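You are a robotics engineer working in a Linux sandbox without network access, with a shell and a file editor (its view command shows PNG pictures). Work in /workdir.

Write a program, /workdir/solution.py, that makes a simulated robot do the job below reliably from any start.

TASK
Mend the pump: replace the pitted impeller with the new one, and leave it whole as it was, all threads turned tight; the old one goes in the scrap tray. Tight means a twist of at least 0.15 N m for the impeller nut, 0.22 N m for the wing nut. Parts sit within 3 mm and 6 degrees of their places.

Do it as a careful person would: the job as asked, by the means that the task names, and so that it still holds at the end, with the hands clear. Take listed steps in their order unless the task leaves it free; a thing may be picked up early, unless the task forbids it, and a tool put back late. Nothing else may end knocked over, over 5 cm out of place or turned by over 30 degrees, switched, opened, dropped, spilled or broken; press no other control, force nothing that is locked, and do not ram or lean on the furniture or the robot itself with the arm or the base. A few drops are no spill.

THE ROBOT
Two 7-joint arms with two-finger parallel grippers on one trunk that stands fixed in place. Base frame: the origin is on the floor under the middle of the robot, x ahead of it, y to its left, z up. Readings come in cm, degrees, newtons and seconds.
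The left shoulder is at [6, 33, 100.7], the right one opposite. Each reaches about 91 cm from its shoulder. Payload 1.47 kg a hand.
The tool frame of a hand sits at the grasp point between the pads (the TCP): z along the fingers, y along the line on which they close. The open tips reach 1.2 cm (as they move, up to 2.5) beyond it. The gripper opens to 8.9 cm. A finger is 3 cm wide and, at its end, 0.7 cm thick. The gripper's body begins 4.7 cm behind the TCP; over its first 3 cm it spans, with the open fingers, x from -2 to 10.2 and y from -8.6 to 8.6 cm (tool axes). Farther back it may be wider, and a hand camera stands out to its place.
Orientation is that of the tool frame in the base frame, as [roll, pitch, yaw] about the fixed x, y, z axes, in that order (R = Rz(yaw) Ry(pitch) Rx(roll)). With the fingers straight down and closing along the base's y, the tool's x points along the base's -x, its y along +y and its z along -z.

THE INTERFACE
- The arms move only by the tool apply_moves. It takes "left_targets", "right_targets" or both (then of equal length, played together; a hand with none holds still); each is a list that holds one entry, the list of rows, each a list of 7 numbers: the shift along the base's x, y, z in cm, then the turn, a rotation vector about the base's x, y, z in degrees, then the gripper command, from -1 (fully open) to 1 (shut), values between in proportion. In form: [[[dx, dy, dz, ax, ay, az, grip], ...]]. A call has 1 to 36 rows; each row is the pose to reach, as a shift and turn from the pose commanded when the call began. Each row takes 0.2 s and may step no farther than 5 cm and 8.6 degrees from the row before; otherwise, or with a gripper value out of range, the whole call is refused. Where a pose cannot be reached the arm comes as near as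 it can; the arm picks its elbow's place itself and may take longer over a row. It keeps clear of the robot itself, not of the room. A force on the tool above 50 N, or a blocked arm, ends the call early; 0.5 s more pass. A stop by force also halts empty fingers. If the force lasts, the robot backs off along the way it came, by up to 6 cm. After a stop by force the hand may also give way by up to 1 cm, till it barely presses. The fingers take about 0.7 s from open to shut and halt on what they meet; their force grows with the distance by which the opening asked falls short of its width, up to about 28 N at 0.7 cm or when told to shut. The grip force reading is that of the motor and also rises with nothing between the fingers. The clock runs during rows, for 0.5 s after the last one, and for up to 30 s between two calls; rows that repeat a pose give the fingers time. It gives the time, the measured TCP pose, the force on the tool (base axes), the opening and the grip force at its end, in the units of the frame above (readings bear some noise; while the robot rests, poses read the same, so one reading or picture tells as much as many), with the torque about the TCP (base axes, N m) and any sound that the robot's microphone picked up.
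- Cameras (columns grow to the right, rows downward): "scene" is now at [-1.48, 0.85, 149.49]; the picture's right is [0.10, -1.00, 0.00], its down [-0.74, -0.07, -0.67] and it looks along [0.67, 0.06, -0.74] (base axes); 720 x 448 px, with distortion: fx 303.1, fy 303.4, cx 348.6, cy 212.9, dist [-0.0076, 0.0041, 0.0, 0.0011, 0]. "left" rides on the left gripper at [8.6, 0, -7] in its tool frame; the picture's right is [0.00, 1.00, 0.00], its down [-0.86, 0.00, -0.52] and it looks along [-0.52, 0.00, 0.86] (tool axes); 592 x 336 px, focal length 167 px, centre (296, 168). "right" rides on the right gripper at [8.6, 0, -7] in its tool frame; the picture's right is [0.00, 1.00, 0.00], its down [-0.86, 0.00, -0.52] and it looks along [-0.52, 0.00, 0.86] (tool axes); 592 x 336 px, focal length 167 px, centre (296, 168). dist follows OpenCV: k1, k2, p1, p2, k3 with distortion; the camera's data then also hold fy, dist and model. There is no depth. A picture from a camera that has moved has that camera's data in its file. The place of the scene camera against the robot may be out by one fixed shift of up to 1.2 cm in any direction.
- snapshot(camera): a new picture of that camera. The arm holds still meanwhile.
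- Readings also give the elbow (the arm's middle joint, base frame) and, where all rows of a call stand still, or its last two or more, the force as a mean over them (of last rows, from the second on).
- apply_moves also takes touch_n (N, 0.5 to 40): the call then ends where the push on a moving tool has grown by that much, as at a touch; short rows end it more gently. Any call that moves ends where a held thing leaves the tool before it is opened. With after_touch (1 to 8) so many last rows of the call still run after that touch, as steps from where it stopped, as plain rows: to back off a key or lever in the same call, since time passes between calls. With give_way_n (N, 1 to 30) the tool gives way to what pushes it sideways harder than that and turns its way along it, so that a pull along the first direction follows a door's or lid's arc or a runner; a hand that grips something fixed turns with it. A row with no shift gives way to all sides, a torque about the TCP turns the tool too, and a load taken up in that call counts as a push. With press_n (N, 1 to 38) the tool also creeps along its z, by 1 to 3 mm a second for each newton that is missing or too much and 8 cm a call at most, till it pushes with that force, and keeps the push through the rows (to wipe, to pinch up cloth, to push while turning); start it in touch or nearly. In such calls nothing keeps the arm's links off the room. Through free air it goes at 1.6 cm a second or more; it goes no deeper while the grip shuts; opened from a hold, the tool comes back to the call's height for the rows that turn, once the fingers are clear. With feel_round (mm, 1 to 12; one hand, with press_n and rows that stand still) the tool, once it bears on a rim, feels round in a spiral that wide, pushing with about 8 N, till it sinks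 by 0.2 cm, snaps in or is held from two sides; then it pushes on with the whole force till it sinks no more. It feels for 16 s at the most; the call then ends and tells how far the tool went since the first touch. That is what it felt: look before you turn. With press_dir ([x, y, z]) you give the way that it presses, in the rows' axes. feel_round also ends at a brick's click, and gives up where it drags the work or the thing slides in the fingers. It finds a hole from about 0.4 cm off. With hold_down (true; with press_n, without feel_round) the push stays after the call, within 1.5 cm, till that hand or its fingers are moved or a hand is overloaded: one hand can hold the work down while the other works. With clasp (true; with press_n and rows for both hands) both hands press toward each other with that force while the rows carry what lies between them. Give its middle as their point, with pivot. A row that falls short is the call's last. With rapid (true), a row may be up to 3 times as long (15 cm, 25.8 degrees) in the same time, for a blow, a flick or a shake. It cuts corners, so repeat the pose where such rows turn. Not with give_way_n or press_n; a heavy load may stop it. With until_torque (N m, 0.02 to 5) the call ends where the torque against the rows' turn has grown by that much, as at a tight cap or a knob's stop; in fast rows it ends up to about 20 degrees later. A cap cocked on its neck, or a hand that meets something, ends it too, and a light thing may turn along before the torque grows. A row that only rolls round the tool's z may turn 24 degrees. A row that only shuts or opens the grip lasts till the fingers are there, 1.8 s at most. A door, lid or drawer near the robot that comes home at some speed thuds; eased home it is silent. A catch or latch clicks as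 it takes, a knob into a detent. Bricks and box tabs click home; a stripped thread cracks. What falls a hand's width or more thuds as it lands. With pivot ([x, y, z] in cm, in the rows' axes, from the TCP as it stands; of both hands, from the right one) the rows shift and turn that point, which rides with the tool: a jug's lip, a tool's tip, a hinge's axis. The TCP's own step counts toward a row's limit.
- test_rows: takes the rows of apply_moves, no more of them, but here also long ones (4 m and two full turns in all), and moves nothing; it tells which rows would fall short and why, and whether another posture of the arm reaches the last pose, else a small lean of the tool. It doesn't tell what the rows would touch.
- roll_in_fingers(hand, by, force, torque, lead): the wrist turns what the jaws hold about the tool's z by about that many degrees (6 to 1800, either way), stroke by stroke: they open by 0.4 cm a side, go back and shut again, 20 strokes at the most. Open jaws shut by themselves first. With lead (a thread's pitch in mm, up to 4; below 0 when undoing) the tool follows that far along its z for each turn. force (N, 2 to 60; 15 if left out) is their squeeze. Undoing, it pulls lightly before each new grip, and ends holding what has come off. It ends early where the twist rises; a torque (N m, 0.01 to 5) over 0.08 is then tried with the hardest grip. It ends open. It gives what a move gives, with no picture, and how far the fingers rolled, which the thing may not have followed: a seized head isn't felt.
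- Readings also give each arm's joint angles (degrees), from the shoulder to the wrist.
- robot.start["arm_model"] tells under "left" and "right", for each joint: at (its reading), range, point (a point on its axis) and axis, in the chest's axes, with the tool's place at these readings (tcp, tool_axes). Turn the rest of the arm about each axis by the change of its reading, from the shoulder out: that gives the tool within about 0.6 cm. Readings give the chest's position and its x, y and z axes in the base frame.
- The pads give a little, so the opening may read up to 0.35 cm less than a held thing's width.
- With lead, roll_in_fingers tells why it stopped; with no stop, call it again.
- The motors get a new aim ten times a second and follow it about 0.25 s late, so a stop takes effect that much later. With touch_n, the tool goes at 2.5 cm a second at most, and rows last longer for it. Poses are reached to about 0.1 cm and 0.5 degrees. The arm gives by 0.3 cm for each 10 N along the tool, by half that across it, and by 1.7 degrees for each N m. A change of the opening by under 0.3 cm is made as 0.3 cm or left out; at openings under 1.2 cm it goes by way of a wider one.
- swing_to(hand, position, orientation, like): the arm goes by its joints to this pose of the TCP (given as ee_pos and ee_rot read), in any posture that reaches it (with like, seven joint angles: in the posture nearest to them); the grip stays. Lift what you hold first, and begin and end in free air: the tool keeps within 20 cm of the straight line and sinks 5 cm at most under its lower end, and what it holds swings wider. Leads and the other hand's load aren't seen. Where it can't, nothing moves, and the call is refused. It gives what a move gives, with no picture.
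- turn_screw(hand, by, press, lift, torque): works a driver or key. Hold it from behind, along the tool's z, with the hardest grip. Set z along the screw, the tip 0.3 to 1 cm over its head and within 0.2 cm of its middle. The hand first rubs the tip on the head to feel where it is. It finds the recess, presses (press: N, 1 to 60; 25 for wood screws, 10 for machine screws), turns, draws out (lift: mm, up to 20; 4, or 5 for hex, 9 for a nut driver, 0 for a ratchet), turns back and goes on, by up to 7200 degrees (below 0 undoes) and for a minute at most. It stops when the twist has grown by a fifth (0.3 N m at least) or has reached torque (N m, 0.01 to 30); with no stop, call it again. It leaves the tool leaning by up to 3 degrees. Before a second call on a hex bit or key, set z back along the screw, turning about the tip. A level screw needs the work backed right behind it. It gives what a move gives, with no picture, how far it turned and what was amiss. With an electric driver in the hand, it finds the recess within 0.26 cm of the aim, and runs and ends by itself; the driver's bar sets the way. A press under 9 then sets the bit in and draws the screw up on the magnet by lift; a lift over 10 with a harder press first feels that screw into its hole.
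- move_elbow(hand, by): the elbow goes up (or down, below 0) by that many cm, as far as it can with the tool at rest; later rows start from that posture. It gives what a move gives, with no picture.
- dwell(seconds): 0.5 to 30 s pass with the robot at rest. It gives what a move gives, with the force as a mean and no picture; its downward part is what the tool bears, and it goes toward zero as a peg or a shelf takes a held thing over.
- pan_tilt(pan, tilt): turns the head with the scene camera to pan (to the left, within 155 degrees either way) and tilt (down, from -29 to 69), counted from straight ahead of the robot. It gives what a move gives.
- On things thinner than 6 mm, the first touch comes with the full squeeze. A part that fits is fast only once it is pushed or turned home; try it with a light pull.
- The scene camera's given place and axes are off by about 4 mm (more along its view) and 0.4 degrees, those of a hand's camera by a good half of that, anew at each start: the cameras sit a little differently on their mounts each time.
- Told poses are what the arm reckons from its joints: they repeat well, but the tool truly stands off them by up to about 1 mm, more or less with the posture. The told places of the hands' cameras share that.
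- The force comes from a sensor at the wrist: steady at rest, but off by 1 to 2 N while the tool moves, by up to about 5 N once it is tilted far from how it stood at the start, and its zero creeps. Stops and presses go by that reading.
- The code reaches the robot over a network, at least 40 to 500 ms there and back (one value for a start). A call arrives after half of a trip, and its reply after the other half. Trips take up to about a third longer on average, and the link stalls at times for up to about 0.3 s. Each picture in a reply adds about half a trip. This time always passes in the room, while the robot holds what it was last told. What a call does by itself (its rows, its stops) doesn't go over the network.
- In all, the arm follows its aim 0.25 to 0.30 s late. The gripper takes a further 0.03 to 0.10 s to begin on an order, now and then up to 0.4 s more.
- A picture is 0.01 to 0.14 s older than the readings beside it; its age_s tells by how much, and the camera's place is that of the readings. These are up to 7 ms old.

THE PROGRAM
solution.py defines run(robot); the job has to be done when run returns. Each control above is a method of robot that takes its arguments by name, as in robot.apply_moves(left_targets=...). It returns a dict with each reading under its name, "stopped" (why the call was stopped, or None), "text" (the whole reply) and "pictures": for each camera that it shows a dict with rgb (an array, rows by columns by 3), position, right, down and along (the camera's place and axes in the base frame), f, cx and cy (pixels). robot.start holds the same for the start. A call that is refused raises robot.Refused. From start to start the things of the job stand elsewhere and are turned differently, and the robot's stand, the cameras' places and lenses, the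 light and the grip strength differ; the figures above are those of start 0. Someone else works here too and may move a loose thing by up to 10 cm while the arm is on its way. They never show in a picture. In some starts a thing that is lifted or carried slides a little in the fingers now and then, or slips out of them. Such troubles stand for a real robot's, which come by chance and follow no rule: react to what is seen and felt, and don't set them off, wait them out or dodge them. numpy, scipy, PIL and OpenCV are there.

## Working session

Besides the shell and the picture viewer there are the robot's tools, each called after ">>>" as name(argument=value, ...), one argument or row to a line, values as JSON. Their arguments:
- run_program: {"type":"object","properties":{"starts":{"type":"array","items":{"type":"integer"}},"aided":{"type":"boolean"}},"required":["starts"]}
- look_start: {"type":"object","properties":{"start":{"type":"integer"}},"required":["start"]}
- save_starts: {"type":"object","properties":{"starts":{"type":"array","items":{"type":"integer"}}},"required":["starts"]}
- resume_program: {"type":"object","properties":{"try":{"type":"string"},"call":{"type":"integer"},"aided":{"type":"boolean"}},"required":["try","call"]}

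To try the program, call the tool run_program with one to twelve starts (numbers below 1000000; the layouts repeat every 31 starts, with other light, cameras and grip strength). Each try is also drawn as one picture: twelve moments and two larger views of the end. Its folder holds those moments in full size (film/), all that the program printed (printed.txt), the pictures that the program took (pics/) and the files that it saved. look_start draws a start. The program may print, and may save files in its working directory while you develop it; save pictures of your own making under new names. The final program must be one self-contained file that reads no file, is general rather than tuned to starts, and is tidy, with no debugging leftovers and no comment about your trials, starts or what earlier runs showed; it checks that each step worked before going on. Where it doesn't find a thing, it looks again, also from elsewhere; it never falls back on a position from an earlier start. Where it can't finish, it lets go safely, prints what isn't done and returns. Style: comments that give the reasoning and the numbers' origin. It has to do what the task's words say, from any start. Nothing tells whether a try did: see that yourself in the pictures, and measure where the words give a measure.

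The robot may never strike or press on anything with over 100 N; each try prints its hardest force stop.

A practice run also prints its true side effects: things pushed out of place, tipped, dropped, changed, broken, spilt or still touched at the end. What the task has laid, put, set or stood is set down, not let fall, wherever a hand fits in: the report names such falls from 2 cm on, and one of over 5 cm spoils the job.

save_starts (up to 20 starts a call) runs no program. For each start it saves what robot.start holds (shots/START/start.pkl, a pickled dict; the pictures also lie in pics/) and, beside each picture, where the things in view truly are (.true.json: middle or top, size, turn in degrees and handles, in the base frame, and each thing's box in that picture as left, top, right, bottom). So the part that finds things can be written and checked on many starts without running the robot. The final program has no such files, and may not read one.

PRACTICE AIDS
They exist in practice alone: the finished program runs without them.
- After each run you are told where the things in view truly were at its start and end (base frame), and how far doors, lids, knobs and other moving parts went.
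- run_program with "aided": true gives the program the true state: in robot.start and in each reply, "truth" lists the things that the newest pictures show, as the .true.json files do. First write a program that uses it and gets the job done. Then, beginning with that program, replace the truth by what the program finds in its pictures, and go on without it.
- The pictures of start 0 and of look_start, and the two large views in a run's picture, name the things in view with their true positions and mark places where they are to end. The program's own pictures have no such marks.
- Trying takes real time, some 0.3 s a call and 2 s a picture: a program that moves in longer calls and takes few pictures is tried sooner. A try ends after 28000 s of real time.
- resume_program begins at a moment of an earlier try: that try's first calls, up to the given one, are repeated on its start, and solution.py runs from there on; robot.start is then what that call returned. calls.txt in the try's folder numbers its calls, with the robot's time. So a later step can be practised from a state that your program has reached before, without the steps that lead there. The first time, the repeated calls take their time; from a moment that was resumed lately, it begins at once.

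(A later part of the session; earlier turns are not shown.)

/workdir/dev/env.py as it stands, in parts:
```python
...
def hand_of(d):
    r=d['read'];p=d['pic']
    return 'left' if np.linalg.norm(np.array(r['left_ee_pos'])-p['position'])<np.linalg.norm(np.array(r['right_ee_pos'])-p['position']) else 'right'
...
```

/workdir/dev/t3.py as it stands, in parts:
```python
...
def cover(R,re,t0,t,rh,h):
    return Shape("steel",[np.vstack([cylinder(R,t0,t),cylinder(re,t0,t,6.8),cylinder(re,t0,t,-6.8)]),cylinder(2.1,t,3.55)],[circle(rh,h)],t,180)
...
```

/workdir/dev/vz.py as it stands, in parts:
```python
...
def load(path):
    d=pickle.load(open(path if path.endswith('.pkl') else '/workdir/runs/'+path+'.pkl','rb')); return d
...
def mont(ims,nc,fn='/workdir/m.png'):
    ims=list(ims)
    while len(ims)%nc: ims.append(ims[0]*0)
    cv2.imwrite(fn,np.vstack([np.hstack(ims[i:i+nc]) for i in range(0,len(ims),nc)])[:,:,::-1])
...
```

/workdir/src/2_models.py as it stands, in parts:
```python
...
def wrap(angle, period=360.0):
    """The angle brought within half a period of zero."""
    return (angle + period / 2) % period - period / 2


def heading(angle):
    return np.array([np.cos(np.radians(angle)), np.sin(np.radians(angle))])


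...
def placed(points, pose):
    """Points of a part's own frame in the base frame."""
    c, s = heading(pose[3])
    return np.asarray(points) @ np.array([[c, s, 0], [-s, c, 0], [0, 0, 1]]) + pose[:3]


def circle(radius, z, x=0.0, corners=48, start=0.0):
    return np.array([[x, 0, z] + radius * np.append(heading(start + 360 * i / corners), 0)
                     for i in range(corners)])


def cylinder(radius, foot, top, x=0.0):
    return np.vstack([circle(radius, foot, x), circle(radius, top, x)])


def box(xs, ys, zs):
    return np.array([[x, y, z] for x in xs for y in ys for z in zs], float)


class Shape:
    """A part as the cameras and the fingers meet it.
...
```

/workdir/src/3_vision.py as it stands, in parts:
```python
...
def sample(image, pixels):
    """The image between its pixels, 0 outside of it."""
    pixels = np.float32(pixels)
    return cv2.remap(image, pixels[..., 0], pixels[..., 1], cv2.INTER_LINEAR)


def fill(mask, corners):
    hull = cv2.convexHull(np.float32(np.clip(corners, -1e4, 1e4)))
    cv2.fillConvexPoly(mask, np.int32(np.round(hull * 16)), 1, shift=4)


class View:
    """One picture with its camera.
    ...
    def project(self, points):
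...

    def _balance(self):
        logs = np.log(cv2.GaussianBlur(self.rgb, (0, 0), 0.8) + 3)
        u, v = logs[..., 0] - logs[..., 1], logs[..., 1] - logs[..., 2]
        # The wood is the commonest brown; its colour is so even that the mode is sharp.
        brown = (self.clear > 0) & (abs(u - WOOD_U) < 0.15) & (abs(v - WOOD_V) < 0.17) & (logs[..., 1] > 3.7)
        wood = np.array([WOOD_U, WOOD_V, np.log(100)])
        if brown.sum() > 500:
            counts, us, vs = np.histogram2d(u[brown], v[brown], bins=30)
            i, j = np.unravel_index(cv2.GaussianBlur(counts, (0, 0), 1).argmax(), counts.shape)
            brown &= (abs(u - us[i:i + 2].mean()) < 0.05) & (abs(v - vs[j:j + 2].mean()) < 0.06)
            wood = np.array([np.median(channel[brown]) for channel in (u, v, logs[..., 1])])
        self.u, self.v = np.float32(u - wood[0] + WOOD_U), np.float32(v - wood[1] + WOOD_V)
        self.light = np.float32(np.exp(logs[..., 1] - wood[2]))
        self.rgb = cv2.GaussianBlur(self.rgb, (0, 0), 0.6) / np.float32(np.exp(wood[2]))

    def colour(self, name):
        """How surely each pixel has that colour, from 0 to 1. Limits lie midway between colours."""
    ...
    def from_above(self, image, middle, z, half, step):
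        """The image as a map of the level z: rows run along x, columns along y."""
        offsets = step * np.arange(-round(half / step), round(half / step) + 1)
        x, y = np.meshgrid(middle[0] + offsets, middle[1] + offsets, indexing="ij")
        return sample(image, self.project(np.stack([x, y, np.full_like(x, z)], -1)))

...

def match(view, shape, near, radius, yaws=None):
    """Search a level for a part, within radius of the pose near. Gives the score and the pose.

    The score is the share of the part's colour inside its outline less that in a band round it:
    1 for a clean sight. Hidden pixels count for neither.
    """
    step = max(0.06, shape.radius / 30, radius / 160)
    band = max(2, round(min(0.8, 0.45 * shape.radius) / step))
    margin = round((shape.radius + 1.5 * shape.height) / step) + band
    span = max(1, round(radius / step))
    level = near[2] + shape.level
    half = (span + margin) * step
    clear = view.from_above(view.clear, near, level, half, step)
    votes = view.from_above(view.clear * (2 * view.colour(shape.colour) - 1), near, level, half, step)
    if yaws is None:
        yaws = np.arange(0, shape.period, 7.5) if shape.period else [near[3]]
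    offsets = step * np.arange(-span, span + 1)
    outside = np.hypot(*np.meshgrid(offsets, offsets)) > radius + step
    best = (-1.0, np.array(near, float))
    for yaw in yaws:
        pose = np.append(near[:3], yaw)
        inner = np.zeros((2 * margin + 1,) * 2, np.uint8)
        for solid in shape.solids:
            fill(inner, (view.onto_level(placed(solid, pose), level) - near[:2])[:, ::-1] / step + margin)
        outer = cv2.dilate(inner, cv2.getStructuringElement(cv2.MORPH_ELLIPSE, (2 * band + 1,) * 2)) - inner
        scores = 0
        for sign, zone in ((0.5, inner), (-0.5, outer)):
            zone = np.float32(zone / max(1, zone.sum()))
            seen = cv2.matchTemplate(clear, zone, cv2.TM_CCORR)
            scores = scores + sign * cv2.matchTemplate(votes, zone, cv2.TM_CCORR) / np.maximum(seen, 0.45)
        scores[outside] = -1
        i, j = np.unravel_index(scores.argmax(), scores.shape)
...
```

>>> run_program(
  starts=[0],
  aided=true,
)

```text
start 0: the program ran to its end; ended at 106 s after 74 calls; force stops 0; side effects: none; picture: runs/013_start0/film.png
truly, at the start (base frame, cm): new impeller middle [58.0, -19.8, 75.3], turned -58.0 degrees; pump cover middle [68.0, 5.0, 83.2], turned -90.0 degrees; wing nut middle [68.0, 11.8, 83.4], turned -90.0 degrees; wing nut middle [68.0, -1.8, 83.4], turned -90.0 degrees; scrap tray top [64.1, 23.8, 74.4], turned -69.0 degrees; scrap tray middle [64.1, 23.8, 75.5], turned -69.0 degrees
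truly, at the end (base frame, cm): new impeller middle [58.0, -19.8, 75.3], turned -58.0 degrees; pump cover middle [68.0, 5.0, 83.2], turned -90.0 degrees; impeller nut middle [68.0, 5.0, 83.2], turned -90.0 degrees; wing nut middle [68.0, 11.8, 83.4], turned -90.0 degrees; wing nut middle [68.0, -1.8, 83.4], turned -90.0 degrees; scrap tray top [64.1, 23.8, 74.4], turned -69.0 degrees; scrap tray middle [64.1, 23.8, 75.5], turned -69.0 degrees; leaflet middle [90.8, 16.4, 87.3], turned -96.0 degrees
0.1, -0.1] [-0.02, 0.05, 0.0]
[  0. -10.   0.] 0 err [-0.05 -0.03 -0.02] rot [ 0.1  0.1 -0. ]  [-0.4, 0.1, -0.4] [-0.01, -0.07, 0.0]
[ 0.  0. -3.] 0 err [-0.08 -0.06  0.06] rot [ 0.   0.1 -0. ]  [0.0, 0.1, 0.2] [-0.01, 0.0, 0.01]
[0. 0. 3.] 0 err [-0.04 -0.04 -0.07] rot [ 0.1  0.1 -0. ]  [0.0, -0.1, -0.3] [0.03, -0.01, 0.01]
[-10.   0.   0.] 0 err [-0.08 -0.07  0.06] rot [0. 0. 0.]  [0.0, 0.1, 0.3] [-0.01, -0.01, 0.0]
[10.  0.  0.] 0 err [-0.08  0.01 -0.01] rot [ 0.1  0.2 -0. ]  [0.2, 0.1, 0.7] [-0.01, 0.01, 0.0]
[ 0.  0. -3.] 0 err [-0.08 -0.04  0.03] rot [ 0.   0.1 -0. ]  [-0.2, -0.1, 0.6] [0.02, -0.04, 0.0]
[0. 0. 3.] 0 err [-0.04  0.01 -0.07] rot [ 0.1  0.1 -0. ]  [0.0, 0.3, -0.2] [-0.05, 0.0, 0.0]
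[ 0. 10.  0.] 0 err [-0.05 -0.02 -0.02] rot [ 0.   0.1 -0. ]  [-0.1, 0.0, -0.3] [-0.01, -0.02, 0.0]
[  0. -10.   0.] 0 err [-0.08 -0.03  0.  ] rot [ 0.1  0.1 -0. ]  [-0.5, 0.2, 0.1] [-0.04, -0.08, 0.0]
[ 0.  0. -3.] 0 err [-0.09 -0.01  0.04] rot [ 0.   0.1 -0. ]  [0.3, 0.1, 0.2] [-0.02, 0.03, 0.01]
[0. 0. 3.] 0 err [-0.05 -0.   -0.05] rot [ 0.1  0.1 -0. ]  [0.2, 0.3, -0.6] [-0.04, 0.02, 0.0]
[0. 0. 0.] 90 err [-0.09  0.02 -0.04] rot [-0.   0.1  0.2] ('cam', array([-0.109, -0.044,  0.099])) [-0.6, -0.5, -0.2] [0.08, -0.11, 0.0]
[0. 0. 0.] 0 err [-0.01 -0.01  0.02] rot [-0.   0.1  0. ]  [-0.1, -0.1, -0.1] [0.01, -0.02, 0.0]
[0. 0. 0.] 90 err [-0.03 -0.1   0.  ] rot [-0.  -0.   0.2] ('cam', array([-0.061, -0.078,  0.001])) [-0.1, -0.5, 0.3] [0.06, -0.02, -0.01]
[0. 0. 0.] 0 err [ 0.01 -0.04 -0.01] rot [-0. -0.  0.]  [0.3, 0.0, 0.1] [-0.01, 0.04, 0.0]
[0. 0. 0.] 90 err [-0.04  0.01  0.  ] rot [0.2 0.  0.1] ('cam', array([-0.131, -0.066,  0.011])) [-0.1, 0.0, 0.1] [0.01, -0.03, 0.0]
[0. 0. 0.] 0 err [-0.09 -0.01  0.03] rot [ 0.1 -0.  -0.2]  [0.0, 0.3, 0.1] [-0.04, -0.02, 0.0]
[0. 0. 0.] -90 err [-0.09 -0.04 -0.04] rot [ 0.  -0.  -0.3] ('cam', array([-0.128, -0.042,  0.017])) [0.1, -0.2, 0.1] [0.03, 0.01, -0.01]
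[0. 0. 0.] 0 err [-0.06 -0.    0.  ] rot [ 0. -0.  0.]  [0.0, -0.2, 0.0] [0.04, -0.01, 0.0]
[0. 0. 0.] -90 err [ 0.   -0.08  0.02] rot [-0.  -0.  -0.3] ('cam', array([-0.085, -0.017,  0.056])) [-0.2, -0.3, 0.4] [0.04, -0.03, -0.01]
[0. 0. 0.] 0 err [-0.01 -0.    0.05] rot [-0.   0.1  0. ]  [-0.1, 0.1, 0.1] [-0.01, -0.02, 0.0]
[0. 0. 0.] -90 err [-0.03 -0.03  0.03] rot [ 0.   0.1 -0.1] ('cam', array([-0.094, -0.004,  0.013])) [0.0, 0.1, 0.4] [-0.02, -0.01, 0.01]
[0. 0. 0.] 0 err [-0.02 -0.01  0.01] rot [-0.   0.1  0.2]  [-0.1, -0.1, 0.1] [0.01, -0.03, 0.0]
```

```bash
cd /workdir && head -48 runs/013_start0/printed.txt | cut -c1-150 | sed 's/) \[.*//; s/  \[-\?[0-9.]*, .*//'
```

```text
[0. 0. 0.] 0 err [ 0.   -0.01  0.02] rot [ 0.1  0.1 -0. ] ('cam', array([-0.06 , -0.033,  0.018])
[0. 0. 0.] 0 err [ 0.   -0.01  0.02] rot [ 0.1  0.1 -0. ] ('cam', array([-0.06 , -0.033,  0.018])
[0. 0. 0.] 0 err [ 0.   -0.01  0.02] rot [ 0.1  0.1 -0. ] ('cam', array([-0.07 , -0.033,  0.018])
[ 0.  0. -3.] 0 err [-0.07  0.    0.03] rot [ 0.   0.1 -0. ] ('cam', array([-0.138, -0.031,  0.04 ])
[0. 0. 0.] 0 err [-0.09 -0.02  0.04] rot [ 0.   0.1 -0. ]
[0. 0. 3.] 0 err [-0.06  0.   -0.07] rot [ 0.1  0.1 -0. ] ('cam', array([-0.135, -0.03 ,  0.022])
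[0. 0. 0.] 0 err [-0.04  0.01  0.06] rot [ 0.1  0.1 -0. ]
[ 0.  0. -3.] 0 err [-0.04 -0.1   0.03] rot [ 0.   0.1 -0. ] ('cam', array([-0.11 , -0.083, -0.002])
[0. 0. 0.] 0 err [-0.04 -0.07  0.  ] rot [ 0.   0.1 -0. ]
[0. 0. 3.] 0 err [-0.02 -0.01 -0.03] rot [ 0.   0.1 -0. ] ('cam', array([-0.093, -0.041, -0.045])
[0. 0. 0.] 0 err [-0.03 -0.01 -0.02] rot [ 0.   0.1 -0. ]
[0.05 0.   0.  ] 0 err [-0.08 -0.01 -0.02] rot [ 0.   0.1 -0. ]
[0.05 0.   0.  ] 0 err [-0.04 -0.02  0.01] rot [ 0.   0.1 -0. ]
[0.05 0.   0.  ] 0 err [-0.1  -0.02 -0.01] rot [ 0.1  0.1 -0. ]
[0.05 0.   0.  ] 0 err [-0.02 -0.01  0.01] rot [ 0.   0.1 -0. ]
[-0.05  0.    0.  ] 0 err [ 0.02 -0.02  0.01] rot [ 0.   0.1 -0. ]
[-0.05  0.    0.  ] 0 err [-0.06 -0.03 -0.02] rot [ 0.1  0.1 -0. ]
[-0.05  0.    0.  ] 0 err [ 0.   -0.03 -0.01] rot [ 0.   0.1 -0. ]
[-0.05  0.    0.  ] 0 err [-0.06 -0.05 -0.02] rot [ 0.1  0.1 -0. ]
[0.   0.05 0.  ] 0 err [-0.04 -0.09 -0.01] rot [ 0.   0.1 -0. ]
[0.   0.05 0.  ] 0 err [-0.05 -0.01  0.  ] rot [ 0.   0.1 -0. ]
[0.   0.05 0.  ] 0 err [-0.06 -0.07  0.  ] rot [ 0.   0.1 -0. ]
[0.   0.05 0.  ] 0 err [-0.07 -0.03  0.  ] rot [ 0.   0.1 -0. ]
[ 0.   -0.05  0.  ] 0 err [-0.08  0.01 -0.01] rot [ 0.   0.1 -0. ]
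[ 0.   -0.05  0.  ] 0 err [-0.07 -0.04 -0.01] rot [ 0.1  0.1 -0. ]
[ 0.   -0.05  0.  ] 0 err [-0.06  0.02  0.01] rot [ 0.   0.1 -0. ]
[ 0.   -0.05  0.  ] 0 err [-0.07 -0.05 -0.02] rot [ 0.1  0.1 -0. ]
[ 0.  0. -3.] 0 err [-0.04 -0.02  0.02] rot [ 0.1  0.1 -0. ]
[0. 0. 3.] 0 err [-0.05  0.03 -0.06] rot [ 0.1  0.1 -0. ]
[ 0.  0. -3.] 0 err [-0.05 -0.03  0.03] rot [0. 0. 0.]
[0. 0. 3.] 0 err [-0.05 -0.01 -0.06] rot [ 0.1  0.1 -0. ]
[-10.   0.   0.] 0 err [-0.04 -0.03  0.  ] rot [ 0.   0.1 -0. ]
[10.  0.  0.] 0 err [-0.05 -0.05  0.08] rot [ 0.   0.1 -0. ]
[ 0.  0. -3.] 0 err [-0.09 -0.02  0.01] rot [ 0.   0.1 -0. ]
[0. 0. 3.] 0 err [-0.03  0.01 -0.03] rot [ 0.1  0.1 -0. ]
[ 0. 10.  0.] 0 err [-0.04 -0.06 -0.02] rot [ 0.   0.1 -0. ]
[  0. -10.   0.] 0 err [-0.05 -0.03 -0.02] rot [ 0.1  0.1 -0. ]
[ 0.  0. -3.] 0 err [-0.08 -0.06  0.06] rot [ 0.   0.1 -0. ]
[0. 0. 3.] 0 err [-0.04 -0.04 -0.07] rot [ 0.1  0.1 -0. ]
[-10.   0.   0.] 0 err [-0.08 -0.07  0.06] rot [0. 0. 0.]
[10.  0.  0.] 0 err [-0.08  0.01 -0.01] rot [ 0.1  0.2 -0. ]
[ 0.  0. -3.] 0 err [-0.08 -0.04  0.03] rot [ 0.   0.1 -0. ]
[0. 0. 3.] 0 err [-0.04  0.01 -0.07] rot [ 0.1  0.1 -0. ]
[ 0. 10.  0.] 0 err [-0.05 -0.02 -0.02] rot [ 0.   0.1 -0. ]
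[  0. -10.   0.] 0 err [-0.08 -0.03  0.  ] rot [ 0.1  0.1 -0. ]
[ 0.  0. -3.] 0 err [-0.09 -0.01  0.04] rot [ 0.   0.1 -0. ]
[0. 0. 3.] 0 err [-0.05 -0.   -0.05] rot [ 0.1  0.1 -0. ]
[0. 0. 0.] 90 err [-0.09  0.02 -0.04] rot [-0.   0.1  0.2] ('cam', array([-0.109, -0.044,  0.099])
```

```bash
cd /workdir && cat > dev/t9.py <<'EOF'
exec(open('/workdir/dev/env.py').read())
from collections import defaultdict
D=defaultdict(list)
for f in sorted(glob.glob('/workdir/runs/0*/*.pkl')):
    d=load(f); p=d['pic']; r=d['read']
    if 'left_ee_pos' not in r or 'dist' in p: continue
    h=hand_of(d); R=Rotation.from_euler('xyz',r[h+'_ee_rot'],degrees=True).as_matrix()
    D[f.split('/')[3][:]+h[0]].append((R,np.array(p['position'])-r[h+'_ee_pos']))
for k,L in D.items():
    if len(L)<6: continue
    e=np.array([t-R@[8.56,0,-7.05] for R,t in L]); 
    A=np.vstack([np.hstack([R[:2,:2],np.eye(2)]) for R,t in L]); b=np.concatenate([(t-R[:,2]*-7.05)[:2] for R,t in L]); x=np.linalg.lstsq(A,b,rcond=None)[0]
    print(k,len(L),'mean',e.mean(0),'sd',e.std(0),'lsq mount xy, offset xy',x)
for s in range(8):
    d=pickle.load(open(f'/workdir/shots/{s}/start.pkl','rb'))
    print(s,[np.array(d['pictures'][h]['position'])-d[h+'_ee_pos']-Rotation.from_euler('xyz',d[h+'_ee_rot'],degrees=True).apply([8.56,0,-7.05]) for h in('left','right')],d['chest position'])
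EOF
python dev/t9.py
```

```text
004_start0l 17 mean [-0.062 -0.04   0.008] sd [0.022 0.019 0.043] lsq mount xy, offset xy [ 8.566 -0.001 -0.06  -0.038]
007_start0l 17 mean [-0.06  -0.038  0.014] sd [0.023 0.023 0.023] lsq mount xy, offset xy [ 8.577 -0.005 -0.051 -0.034]
007_start0r 6 mean [-0.023  0.023 -0.019] sd [0.024 0.018 0.018] lsq mount xy, offset xy [ 8.579 -0.019 -0.009  0.032]
007_start4l 17 mean [0.026 0.05  0.003] sd [0.014 0.032 0.027] lsq mount xy, offset xy [ 8.569 -0.003  0.03   0.053]
007_start4r 6 mean [ 0.02  -0.01  -0.012] sd [0.017 0.031 0.011] lsq mount xy, offset xy [ 8.583  0.015  0.033 -0.022]
008_start0l 18 mean [-0.066 -0.049  0.005] sd [0.018 0.027 0.017] lsq mount xy, offset xy [ 8.56  -0.019 -0.067 -0.034]
009_start0l 10 mean [-0.071 -0.032  0.007] sd [0.014 0.017 0.012] lsq mount xy, offset xy [ 8.569 -0.009 -0.067 -0.025]
011_start0l 6 mean [-0.054 -0.052  0.018] sd [0.022 0.014 0.018] lsq mount xy, offset xy [ 8.564  0.006 -0.053 -0.057]
012_start0l 6 mean [-0.064 -0.039  0.015] sd [0.007 0.013 0.029] lsq mount xy, offset xy [ 8.56   0.01  -0.067 -0.045]
0 [array([-0.082, -0.05 ,  0.045]), array([-0.02 ,  0.035,  0.02 ])] [-0.0, 0.01, 100.7]
1 [array([ 0.025, -0.04 ,  0.01 ]), array([-0.028, -0.055, -0.015])] [-0.01, -0.01, 100.7]
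2 [array([ 0.01,  0.04, -0.01]), array([ 0.02 , -0.032, -0.01 ])] [0.01, -0.02, 100.7]
3 [array([-0.01, -0.05, -0.01]), array([-0.04,  0.  , -0.03])] [-0.01, 0.01, 100.69]
4 [array([ 0.03,  0.08, -0.01]), array([ 0.012, -0.02 ,  0.005])] [-0.01, 0.01, 100.71]
5 [array([-0.02,  0.06,  0.02]), array([ 0.01,  0.01, -0.01])] [-0.01, -0.0, 100.7]
6 [array([0.035, 0.047, 0.01 ]), array([ 0.01,  0.  , -0.03])] [0.0, 0.01, 100.71]
7 [array([-0.01,  0.07,  0.01]), array([-0.  , -0.03, -0.01])] [-0.0, 0.01, 100.68]
```

```bash
cd /workdir && cat >> src/2_models.py <<'EOF'

# The sizes below were measured in close pictures of the parts; rounded edges count as a little less.
STUD_SPAN = 6.8
WING = np.array([[x, y, z] for y in (-0.17, 0.17)
                 for x, z in ((0.6, 0.25), (0.96, 0.25), (1.88, 1.3), (1.82, 2.04), (1.56, 2.2), (0.6, 1.24))])
WING_NUT = Shape("brass", [np.vstack([circle(0.8, 0), circle(0.68, 1.27)]), WING, WING * [-1, 1, 1]],
                 [circle(0.41, 1.27)], level=1.2, period=180)
COVER = Shape("steel", [np.vstack([cylinder(5.36, 0.43, 0.88), cylinder(1.17, 0.43, 0.88, STUD_SPAN),
                                   cylinder(1.17, 0.43, 0.88, -STUD_SPAN)]), cylinder(2.1, 0.88, 3.55)],
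              [circle(1.5, 3.54)], level=0.9, period=180)
# The nut's bright side mirrors the bench, so only its upper part has an outline to rely on.
NUT = Shape("steel", [cylinder(1.06, 1.2, 1.58)], [circle(0.42, 1.58)], level=1.5, period=0)
NEW_IMPELLER, OLD_IMPELLER = (
    Shape(colour, [cylinder(3.78, 0, 0.23), cylinder(1.08, 0.23, 2.55)],
          [circle(0.585, 2.52, corners=6, start=30)], level=0.2, period=0) for colour in ("brass", "rust"))
TRAY = Shape("red", [box((-7.9, 7.9), (-6.4, 6.4), (0, 3))], [], level=2, period=180)
TRAY_FLOOR = 0.4

# The pump's pose is that of its cover. It stands this high over the bench; the boss is its top.
PUMP_HEIGHT = 7.4
BOSS_TOP = 3.6
# Both threads are right-handed M8 x 1.25: a nut is free once its foot is about level with the tip.
LEAD = 0.125 / 360


class Part:
    """A part that is handled.

    seat: its pose on the pump, in the pump's frame.
    width: the opening read when it is held; opening: the one to come down on it with.
    bite: how high over its foot the fingertips end. That keeps them 0.2 cm or more off what it sits on.
    grip_yaw: the hand's yaw against the part's, give or take half a turn (None: any).
    thread: how far its foot rises before it is free; tight: the twist that the task asks for.
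    """

    def __init__(self, name, shape, seat, width, opening, bite, grip_yaw=None, thread=0.0, tight=0.0):
        self.name, self.shape, self.seat = name, shape, np.array(seat, float)
        self.width, self.opening, self.bite, self.grip_yaw = width, opening, bite, grip_yaw
        self.thread, self.tight = thread, tight
        self.pose = None  # where it was last seen or let go
EOF
python - <<'EOF'
s=open('/workdir/src/3_vision.py').read()
s=s.replace('''    def _balance(self):''','''    def hide(self, shape, pose):
        """Count what a held part covers as hidden."""
        hidden = np.zeros(self.clear.shape, np.uint8)
        for solid in shape.solids:
            fill(hidden, self.project(placed(np.vstack([solid, solid * [1, 1, 0] - [0, 0, 0.5]]), pose)))
        self.clear = self.clear * (1 - cv2.dilate(hidden, np.ones((11, 11), np.uint8)))

    def _balance(self):''')
s=s.replace('''def match(view, shape, near, radius, yaws=None):
    """Search a level for a part, within radius of the pose near. Gives the score and the pose.

    The score is the share of the part's colour inside its outline less that in a band round it:
    1 for a clean sight. Hidden pixels count for neither.
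    """''','''def match(view, shape, near, radius, avoid=()):
    """Search a level for a part, within radius of the pose near. Gives the score and the pose.

    The score is the share of the part's colour inside its outline less that in a band round it:
    1 for a clean sight. Hidden pixels count for neither. avoid lists (place, radius) to leave out.
    """''')
s=s.replace('''    if yaws is None:
        yaws = np.arange(0, shape.period, 7.5) if shape.period else [near[3]]
    offsets = step * np.arange(-span, span + 1)
    outside = np.hypot(*np.meshgrid(offsets, offsets)) > radius + step
    best = (-1.0, np.array(near, float))
    for yaw in yaws:
''','''    offsets = step * np.arange(-span, span + 1)
    x, y = np.meshgrid(near[0] + offsets, near[1] + offsets, indexing="ij")
    outside = np.hypot(x - near[0], y - near[1]) > radius + step
    for place, clearing in avoid:
        outside |= np.hypot(x - place[0], y - place[1]) < clearing
    best = (-1.0, np.array(near, float))
    for yaw in near[3] + (np.arange(-0.5, 0.5, 1 / 24) * shape.period if shape.period else np.zeros(1)):
''')
s+='''
def vane_yaw(views, pose):
    """The yaw of an impeller (it repeats every 60 degrees) and how well its vanes show, up to 6.

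    Each vane's top is lighter than the flank that faces the camera. The vanes lie a little
    behind the corners of the six-sided bore, and are swept back.
    """
    top = np.linspace([0.51, 1.5, 0.93], [0.72, 3.2, 0.93], 12)
    yaws = pose[3] + np.arange(-30, 30, 0.5)
    scores = np.zeros(len(yaws))
    for view in views:
        light = np.log(view.rgb[..., :2].sum(2) + 0.1)
        for i, yaw in enumerate(yaws):
            for vane in range(6):
                turned = np.append(pose[:3], yaw + 60 * vane)
                facing = np.sign((view.place - placed(top[6], turned))[:2] @ heading(turned[3]))
                pixels = view.project(placed([top, top + [0.17 * facing, 0, -0.48]], turned))
                upper, lower = sample(light, pixels)
                scores[i] += np.tanh(4 * np.mean((upper - lower) * sample(view.clear, pixels).min(0)))
    peak = yaws[scores.argmax()]
    offsets = wrap(yaws - peak, 60)
    weights = np.maximum(scores - 0.6 * scores.max(), 1e-9) * (abs(offsets) < 6)
    return peak + weights @ offsets / weights.sum(), scores.max() / len(views)


class BenchMap:
    """The bench from above, as the head's camera shows it."""

    MIDDLE, HALF, STEP = np.array([60.0, 0.0]), 65.0, 0.5

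    def __init__(self, view, z):
        self.view, self.z = view, z
        offsets = np.arange(-self.HALF, self.HALF + 0.1, self.STEP)
        self.places = np.stack(np.meshgrid(offsets, offsets, indexing="ij"), -1) + self.MIDDLE
        # The bench's front face is of the same wood as its top, but much darker.
        bare = self.layer("wood") & (view.from_above(view.light, self.MIDDLE, z, self.HALF, self.STEP) > 0.68)
        count, labels, stats, _ = cv2.connectedComponentsWithStats(np.uint8(bare))
        self.bare = labels == 1 + np.argmax(stats[1:, cv2.CC_STAT_AREA]) if count > 1 else bare
        # Specks of a cell or two are stains.
        self.bare = cv2.morphologyEx(np.uint8(self.bare), cv2.MORPH_CLOSE, np.ones((3, 3), np.uint8))
        self._room = self.STEP * cv2.distanceTransform(self.bare, cv2.DIST_L2, 5)

    def layer(self, colour):
        return self.view.from_above(self.view.colour(colour), self.MIDDLE, self.z, self.HALF, self.STEP) > 0.5

    def room(self, places):
        """How far the bare bench extends round each of these places."""
        cells = np.int32(np.round((places[..., :2] - self.MIDDLE + self.HALF) / self.STEP))
        cells = np.clip(cells, 0, len(self._room) - 1)
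        return self._room[cells[..., 0], cells[..., 1]]

    def pumps(self):
        """Places that may be the pump, the likeliest first.

        It is green on a blue plate and has bench round it, which the leaflet's drawings have not.
        """
        green, blue = self.layer("green"), self.layer("blue")
        painted = cv2.morphologyEx(np.uint8(green | blue), cv2.MORPH_CLOSE, np.ones((5, 5), np.uint8))
        count, labels = cv2.connectedComponents(painted)
        found = []
        for label in range(1, count):
            blob = labels == label
            rim = (cv2.dilate(np.uint8(blob), np.ones((9, 9), np.uint8)) > 0) & ~blob
            score = min((blob & green).sum(), (blob & blue).sum()) * self.bare[rim].mean() * self.STEP ** 2
            if score > 2:
                found.append((score, self.places[blob].mean(0)))
        return [place for _, place in sorted(found, key=lambda entry: -entry[0])]

    def leaflet(self, pump):
        """Points on the leaflet, a white card that leans back behind the pump by about 20 degrees."""
        white = self.layer("steel") & (self.places[..., 0] > pump[0] + 12) & (abs(self.places[..., 1] - pump[1]) < 30)
        white &= (np.indices(white.shape) % 2 == 0).all(0)
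        depth = self.STEP * (~(self.bare > 0)).astype(np.uint8)[:, :].cumsum(0)
        return np.column_stack([self.places[white], np.full(white.sum(), self.z + 3)])

'''
open('/workdir/src/3_vision.py','w').write(s)
EOF
cat > dev/t10.py <<'EOF'
exec(open('/workdir/dev/env.py').read())
import json,time
ims=[]
for s in range(31):
    d=pickle.load(open(f'/workdir/shots/{s}/start.pkl','rb')); v=View(d['pictures']['scene']); t0=time.time()
    T={}
    for c in ('left','right','scene'):
        for x in json.load(open(f'/workdir/shots/{s}/pics/000_{c}.true.json'))['things']:
            if 'centre' in x: T[x['name']]=x
    m=BenchMap(v,74); P=m.pumps(); pc=np.array(T['pump cover']['centre'])
    si,pi=match(v,NEW_IMPELLER,np.array([*P[0],74,0]),45); st,pt=match(v,TRAY,np.array([*P[0],74,0]),45); sc,pp=match(v,COVER,np.array([*P[0],81.4,0]),8)
    e=lambda p,n:(p[:2]-T[n]['centre'][:2]).round(1) if n in T else p[:2].round(0)
    print(s,len(P),'pump',(P[0]-pc[:2]).round(1),'cover %.2f'%sc,e(pp,'pump cover'),pp[3],'imp %.2f'%si,e(pi,'new impeller'),'tray %.2f'%st,e(pt,'scrap tray'),'front',m.places[...,0][m._room>0][m.places[...,1][m._room>0]==0].min(),round(time.time()-t0,1))
    o=v.from_above(np.float32(d['pictures']['scene']['rgb']),m.MIDDLE,74,m.HALF,m.STEP); o[...,2]+=70*m.bare; ims.append(np.uint8(np.clip(o,0,255))[::-1,::-1][40:175])
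mont(ims,6)
EOF
python dev/t10.py
```

```text
0 1 pump [-0.7 -0.3] cover 0.54 [-0.7 -0.3] -90.0 imp 0.87 [ 0.6 -0.3] tray 0.82 [ 0.8 -0.1] front 48.5 0.4
1 1 pump [-0.3  0.4] cover 0.56 [0.3 0.4] -90.0 imp 0.49 [0.8 0. ] tray 0.79 [65. 31.] front 49.0 0.3
2 1 pump [-1.3 -0.2] cover 0.57 [-1.3 -0.2] -90.0 imp 0.87 [ 0.1 -0.3] tray 0.84 [62. 19.] front 48.0 0.4
3 1 pump [-0.2  0.2] cover 0.54 [-0.2  0.2] -90.0 imp 0.87 [1.2 0.1] tray 0.80 [1.3 0.5] front 49.0 0.3
4 1 pump [-1.1  0.3] cover 0.63 [0.2 0.6] -75.0 imp 0.89 [0.2 0.4] tray 0.67 [0.4 0.1] front 48.5 0.3
5 1 pump [-0.1  0.7] cover 0.54 [0.2 0.4] -90.0 imp 0.86 [1.1 0.3] tray 0.89 [1.3 0.3] front 49.0 0.4Traceback (most recent call last):
  File "/workdir/dev/t10.py", line 11, in <module>
    si,pi=match(v,NEW_IMPELLER,np.array([*P[0],74,0]),45); st,pt=match(v,TRAY,np.array([*P[0],74,0]),45); sc,pp=match(v,COVER,np.array([*P[0],81.4,0]),8)
                                          ~^^^
IndexError: list index out of range
```

View /workdir/m.png

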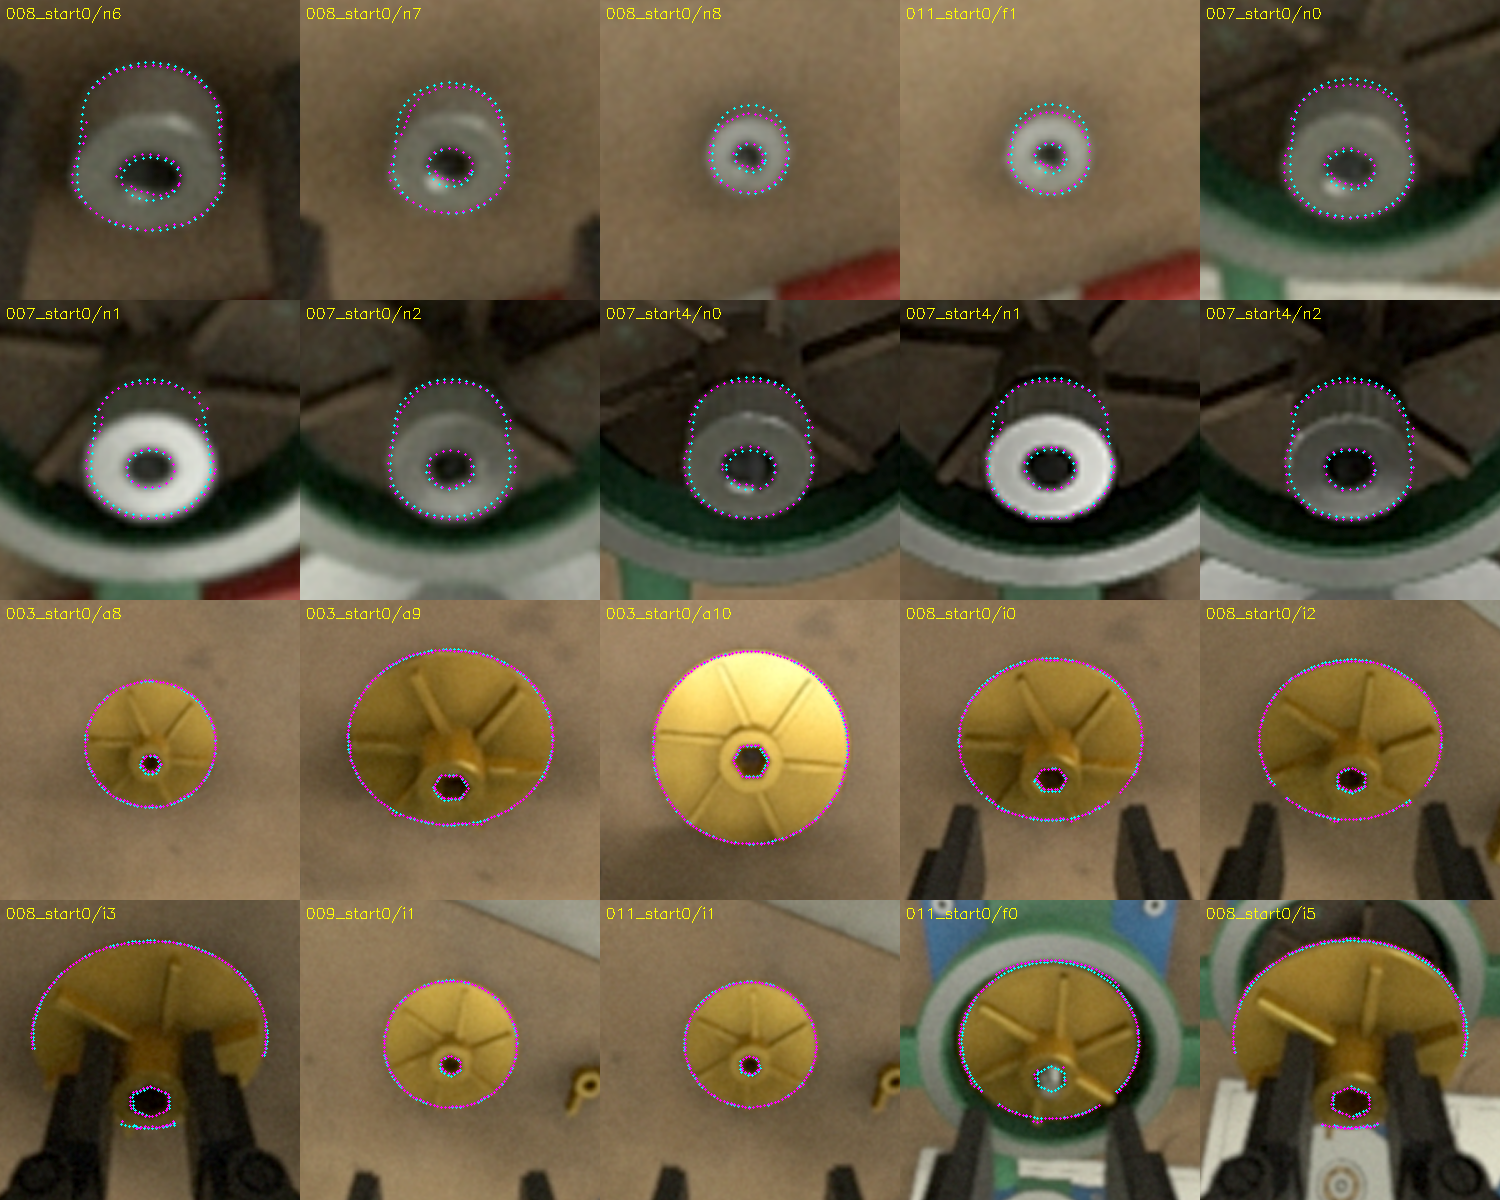

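```bash
cd /workdir; ls; ls src dev; wc -l src/*; cat src/1_head.py src/2_models.py
```

```text
dev
lib0.py
m.png
m2.png
mont.py
pics
runs
shots
solution.py
src
start0
summ.py
dev:
dims.py
env.py
imp.pkl
mounts.pkl
shapes0.py
t1.py
t10.py
t2.py
t3.py
t4.py
t5.py
t6.py
t7.py
t8.py
t9.py
vz.py

src:
1_head.py
2_models.py
3_vision.py
   13 src/1_head.py
   94 src/2_models.py
  344 src/3_vision.py
  451 total
"""Replace the pitted impeller of the coolant pump with the new one.

The order is that of the leaflet: wing nuts, cover, impeller nut and old impeller come off; the new
impeller, its nut, the cover and the wing nuts go on. Parts wait on the bench in between.

Lengths are in cm, angles in degrees, all in the robot's base frame. A pose is (x, y, z, yaw) of the
middle of a part's foot.
"""
import cv2
import numpy as np
from scipy.optimize import least_squares
from scipy.spatial.transform import Rotation


# ----------------------------------------------------------------------------------------------
# Geometry helpers and the shapes of the parts
# ----------------------------------------------------------------------------------------------

def wrap(angle, period=360.0):
    """The angle brought within half a period of zero."""
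    return (angle + period / 2) % period - period / 2


def heading(angle):
    return np.array([np.cos(np.radians(angle)), np.sin(np.radians(angle))])


def distance(a, b):
    """Distance on the bench, heights aside."""
    return float(np.hypot(a[0] - b[0], a[1] - b[1]))


def placed(points, pose):
    """Points of a part's own frame in the base frame."""
    c, s = heading(pose[3])
    return np.asarray(points) @ np.array([[c, s, 0], [-s, c, 0], [0, 0, 1]]) + pose[:3]


def circle(radius, z, x=0.0, corners=48, start=0.0):
    return np.array([[x, 0, z] + radius * np.append(heading(start + 360 * i / corners), 0)
                     for i in range(corners)])


def cylinder(radius, foot, top, x=0.0):
    return np.vstack([circle(radius, foot, x), circle(radius, top, x)])


def box(xs, ys, zs):
    return np.array([[x, y, z] for x in xs for y in ys for z in zs], float)


class Shape:
    """A part as the cameras and the fingers meet it.

    solids: convex bodies (as their corners) whose joint outline is the part's outline.
    holes: rims on its top that are dark inside.
    level: the height over its foot at which most of its outline lies.
    period: the turn after which its outline repeats (0: it is round).
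    """

    def __init__(self, colour, solids, holes, level, period):
        self.colour, self.solids, self.holes = colour, solids, holes
        self.level, self.period = level, period
        corners = np.vstack(solids)
        self.radius = float(np.hypot(corners[:, 0], corners[:, 1]).max())
        self.height = float(corners[:, 2].max())


# The sizes below were measured in close pictures of the parts; rounded edges count as a little less.
STUD_SPAN = 6.8
WING = np.array([[x, y, z] for y in (-0.17, 0.17)
                 for x, z in ((0.6, 0.25), (0.96, 0.25), (1.88, 1.3), (1.82, 2.04), (1.56, 2.2), (0.6, 1.24))])
WING_NUT = Shape("brass", [np.vstack([circle(0.8, 0), circle(0.68, 1.27)]), WING, WING * [-1, 1, 1]],
                 [circle(0.41, 1.27)], level=1.2, period=180)
COVER = Shape("steel", [np.vstack([cylinder(5.36, 0.43, 0.88), cylinder(1.17, 0.43, 0.88, STUD_SPAN),
                                   cylinder(1.17, 0.43, 0.88, -STUD_SPAN)]), cylinder(2.1, 0.88, 3.55)],
              [circle(1.5, 3.54)], level=0.9, period=180)
# The nut's bright side mirrors the bench, so only its upper part has an outline to rely on.
NUT = Shape("steel", [cylinder(1.06, 1.2, 1.58)], [circle(0.42, 1.58)], level=1.5, period=0)
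NEW_IMPELLER, OLD_IMPELLER = (
    Shape(colour, [cylinder(3.78, 0, 0.23), cylinder(1.08, 0.23, 2.55)],
          [circle(0.585, 2.52, corners=6, start=30)], level=0.2, period=0) for colour in ("brass", "rust"))
TRAY = Shape("red", [box((-7.9, 7.9), (-6.4, 6.4), (0, 3))], [], level=2, period=180)
TRAY_FLOOR = 0.4

# The pump's pose is that of its cover. It stands this high over the bench; the boss is its top.
PUMP_HEIGHT = 7.4
BOSS_TOP = 3.6
# Both threads are right-handed M8 x 1.25: a nut is free once its foot is about level with the tip.
LEAD = 0.125 / 360


class Part:
    """A part that is handled.

    seat: its pose on the pump, in the pump's frame.
    width: the opening read when it is held; opening: the one to come down on it with.
    bite: how high over its foot the fingertips end. That keeps them 0.2 cm or more off what it sits on.
    grip_yaw: the hand's yaw against the part's, give or take half a turn (None: any).
    thread: how far its foot rises before it is free; tight: the twist that the task asks for.
    """

    def __init__(self, name, shape, seat, width, opening, bite, grip_yaw=None, thread=0.0, tight=0.0):
        self.name, self.shape, self.seat = name, shape, np.array(seat, float)
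        self.width, self.opening, self.bite, self.grip_yaw = width, opening, bite, grip_yaw
        self.thread, self.tight = thread, tight
        self.pose = None  # where it was last seen or let go
```

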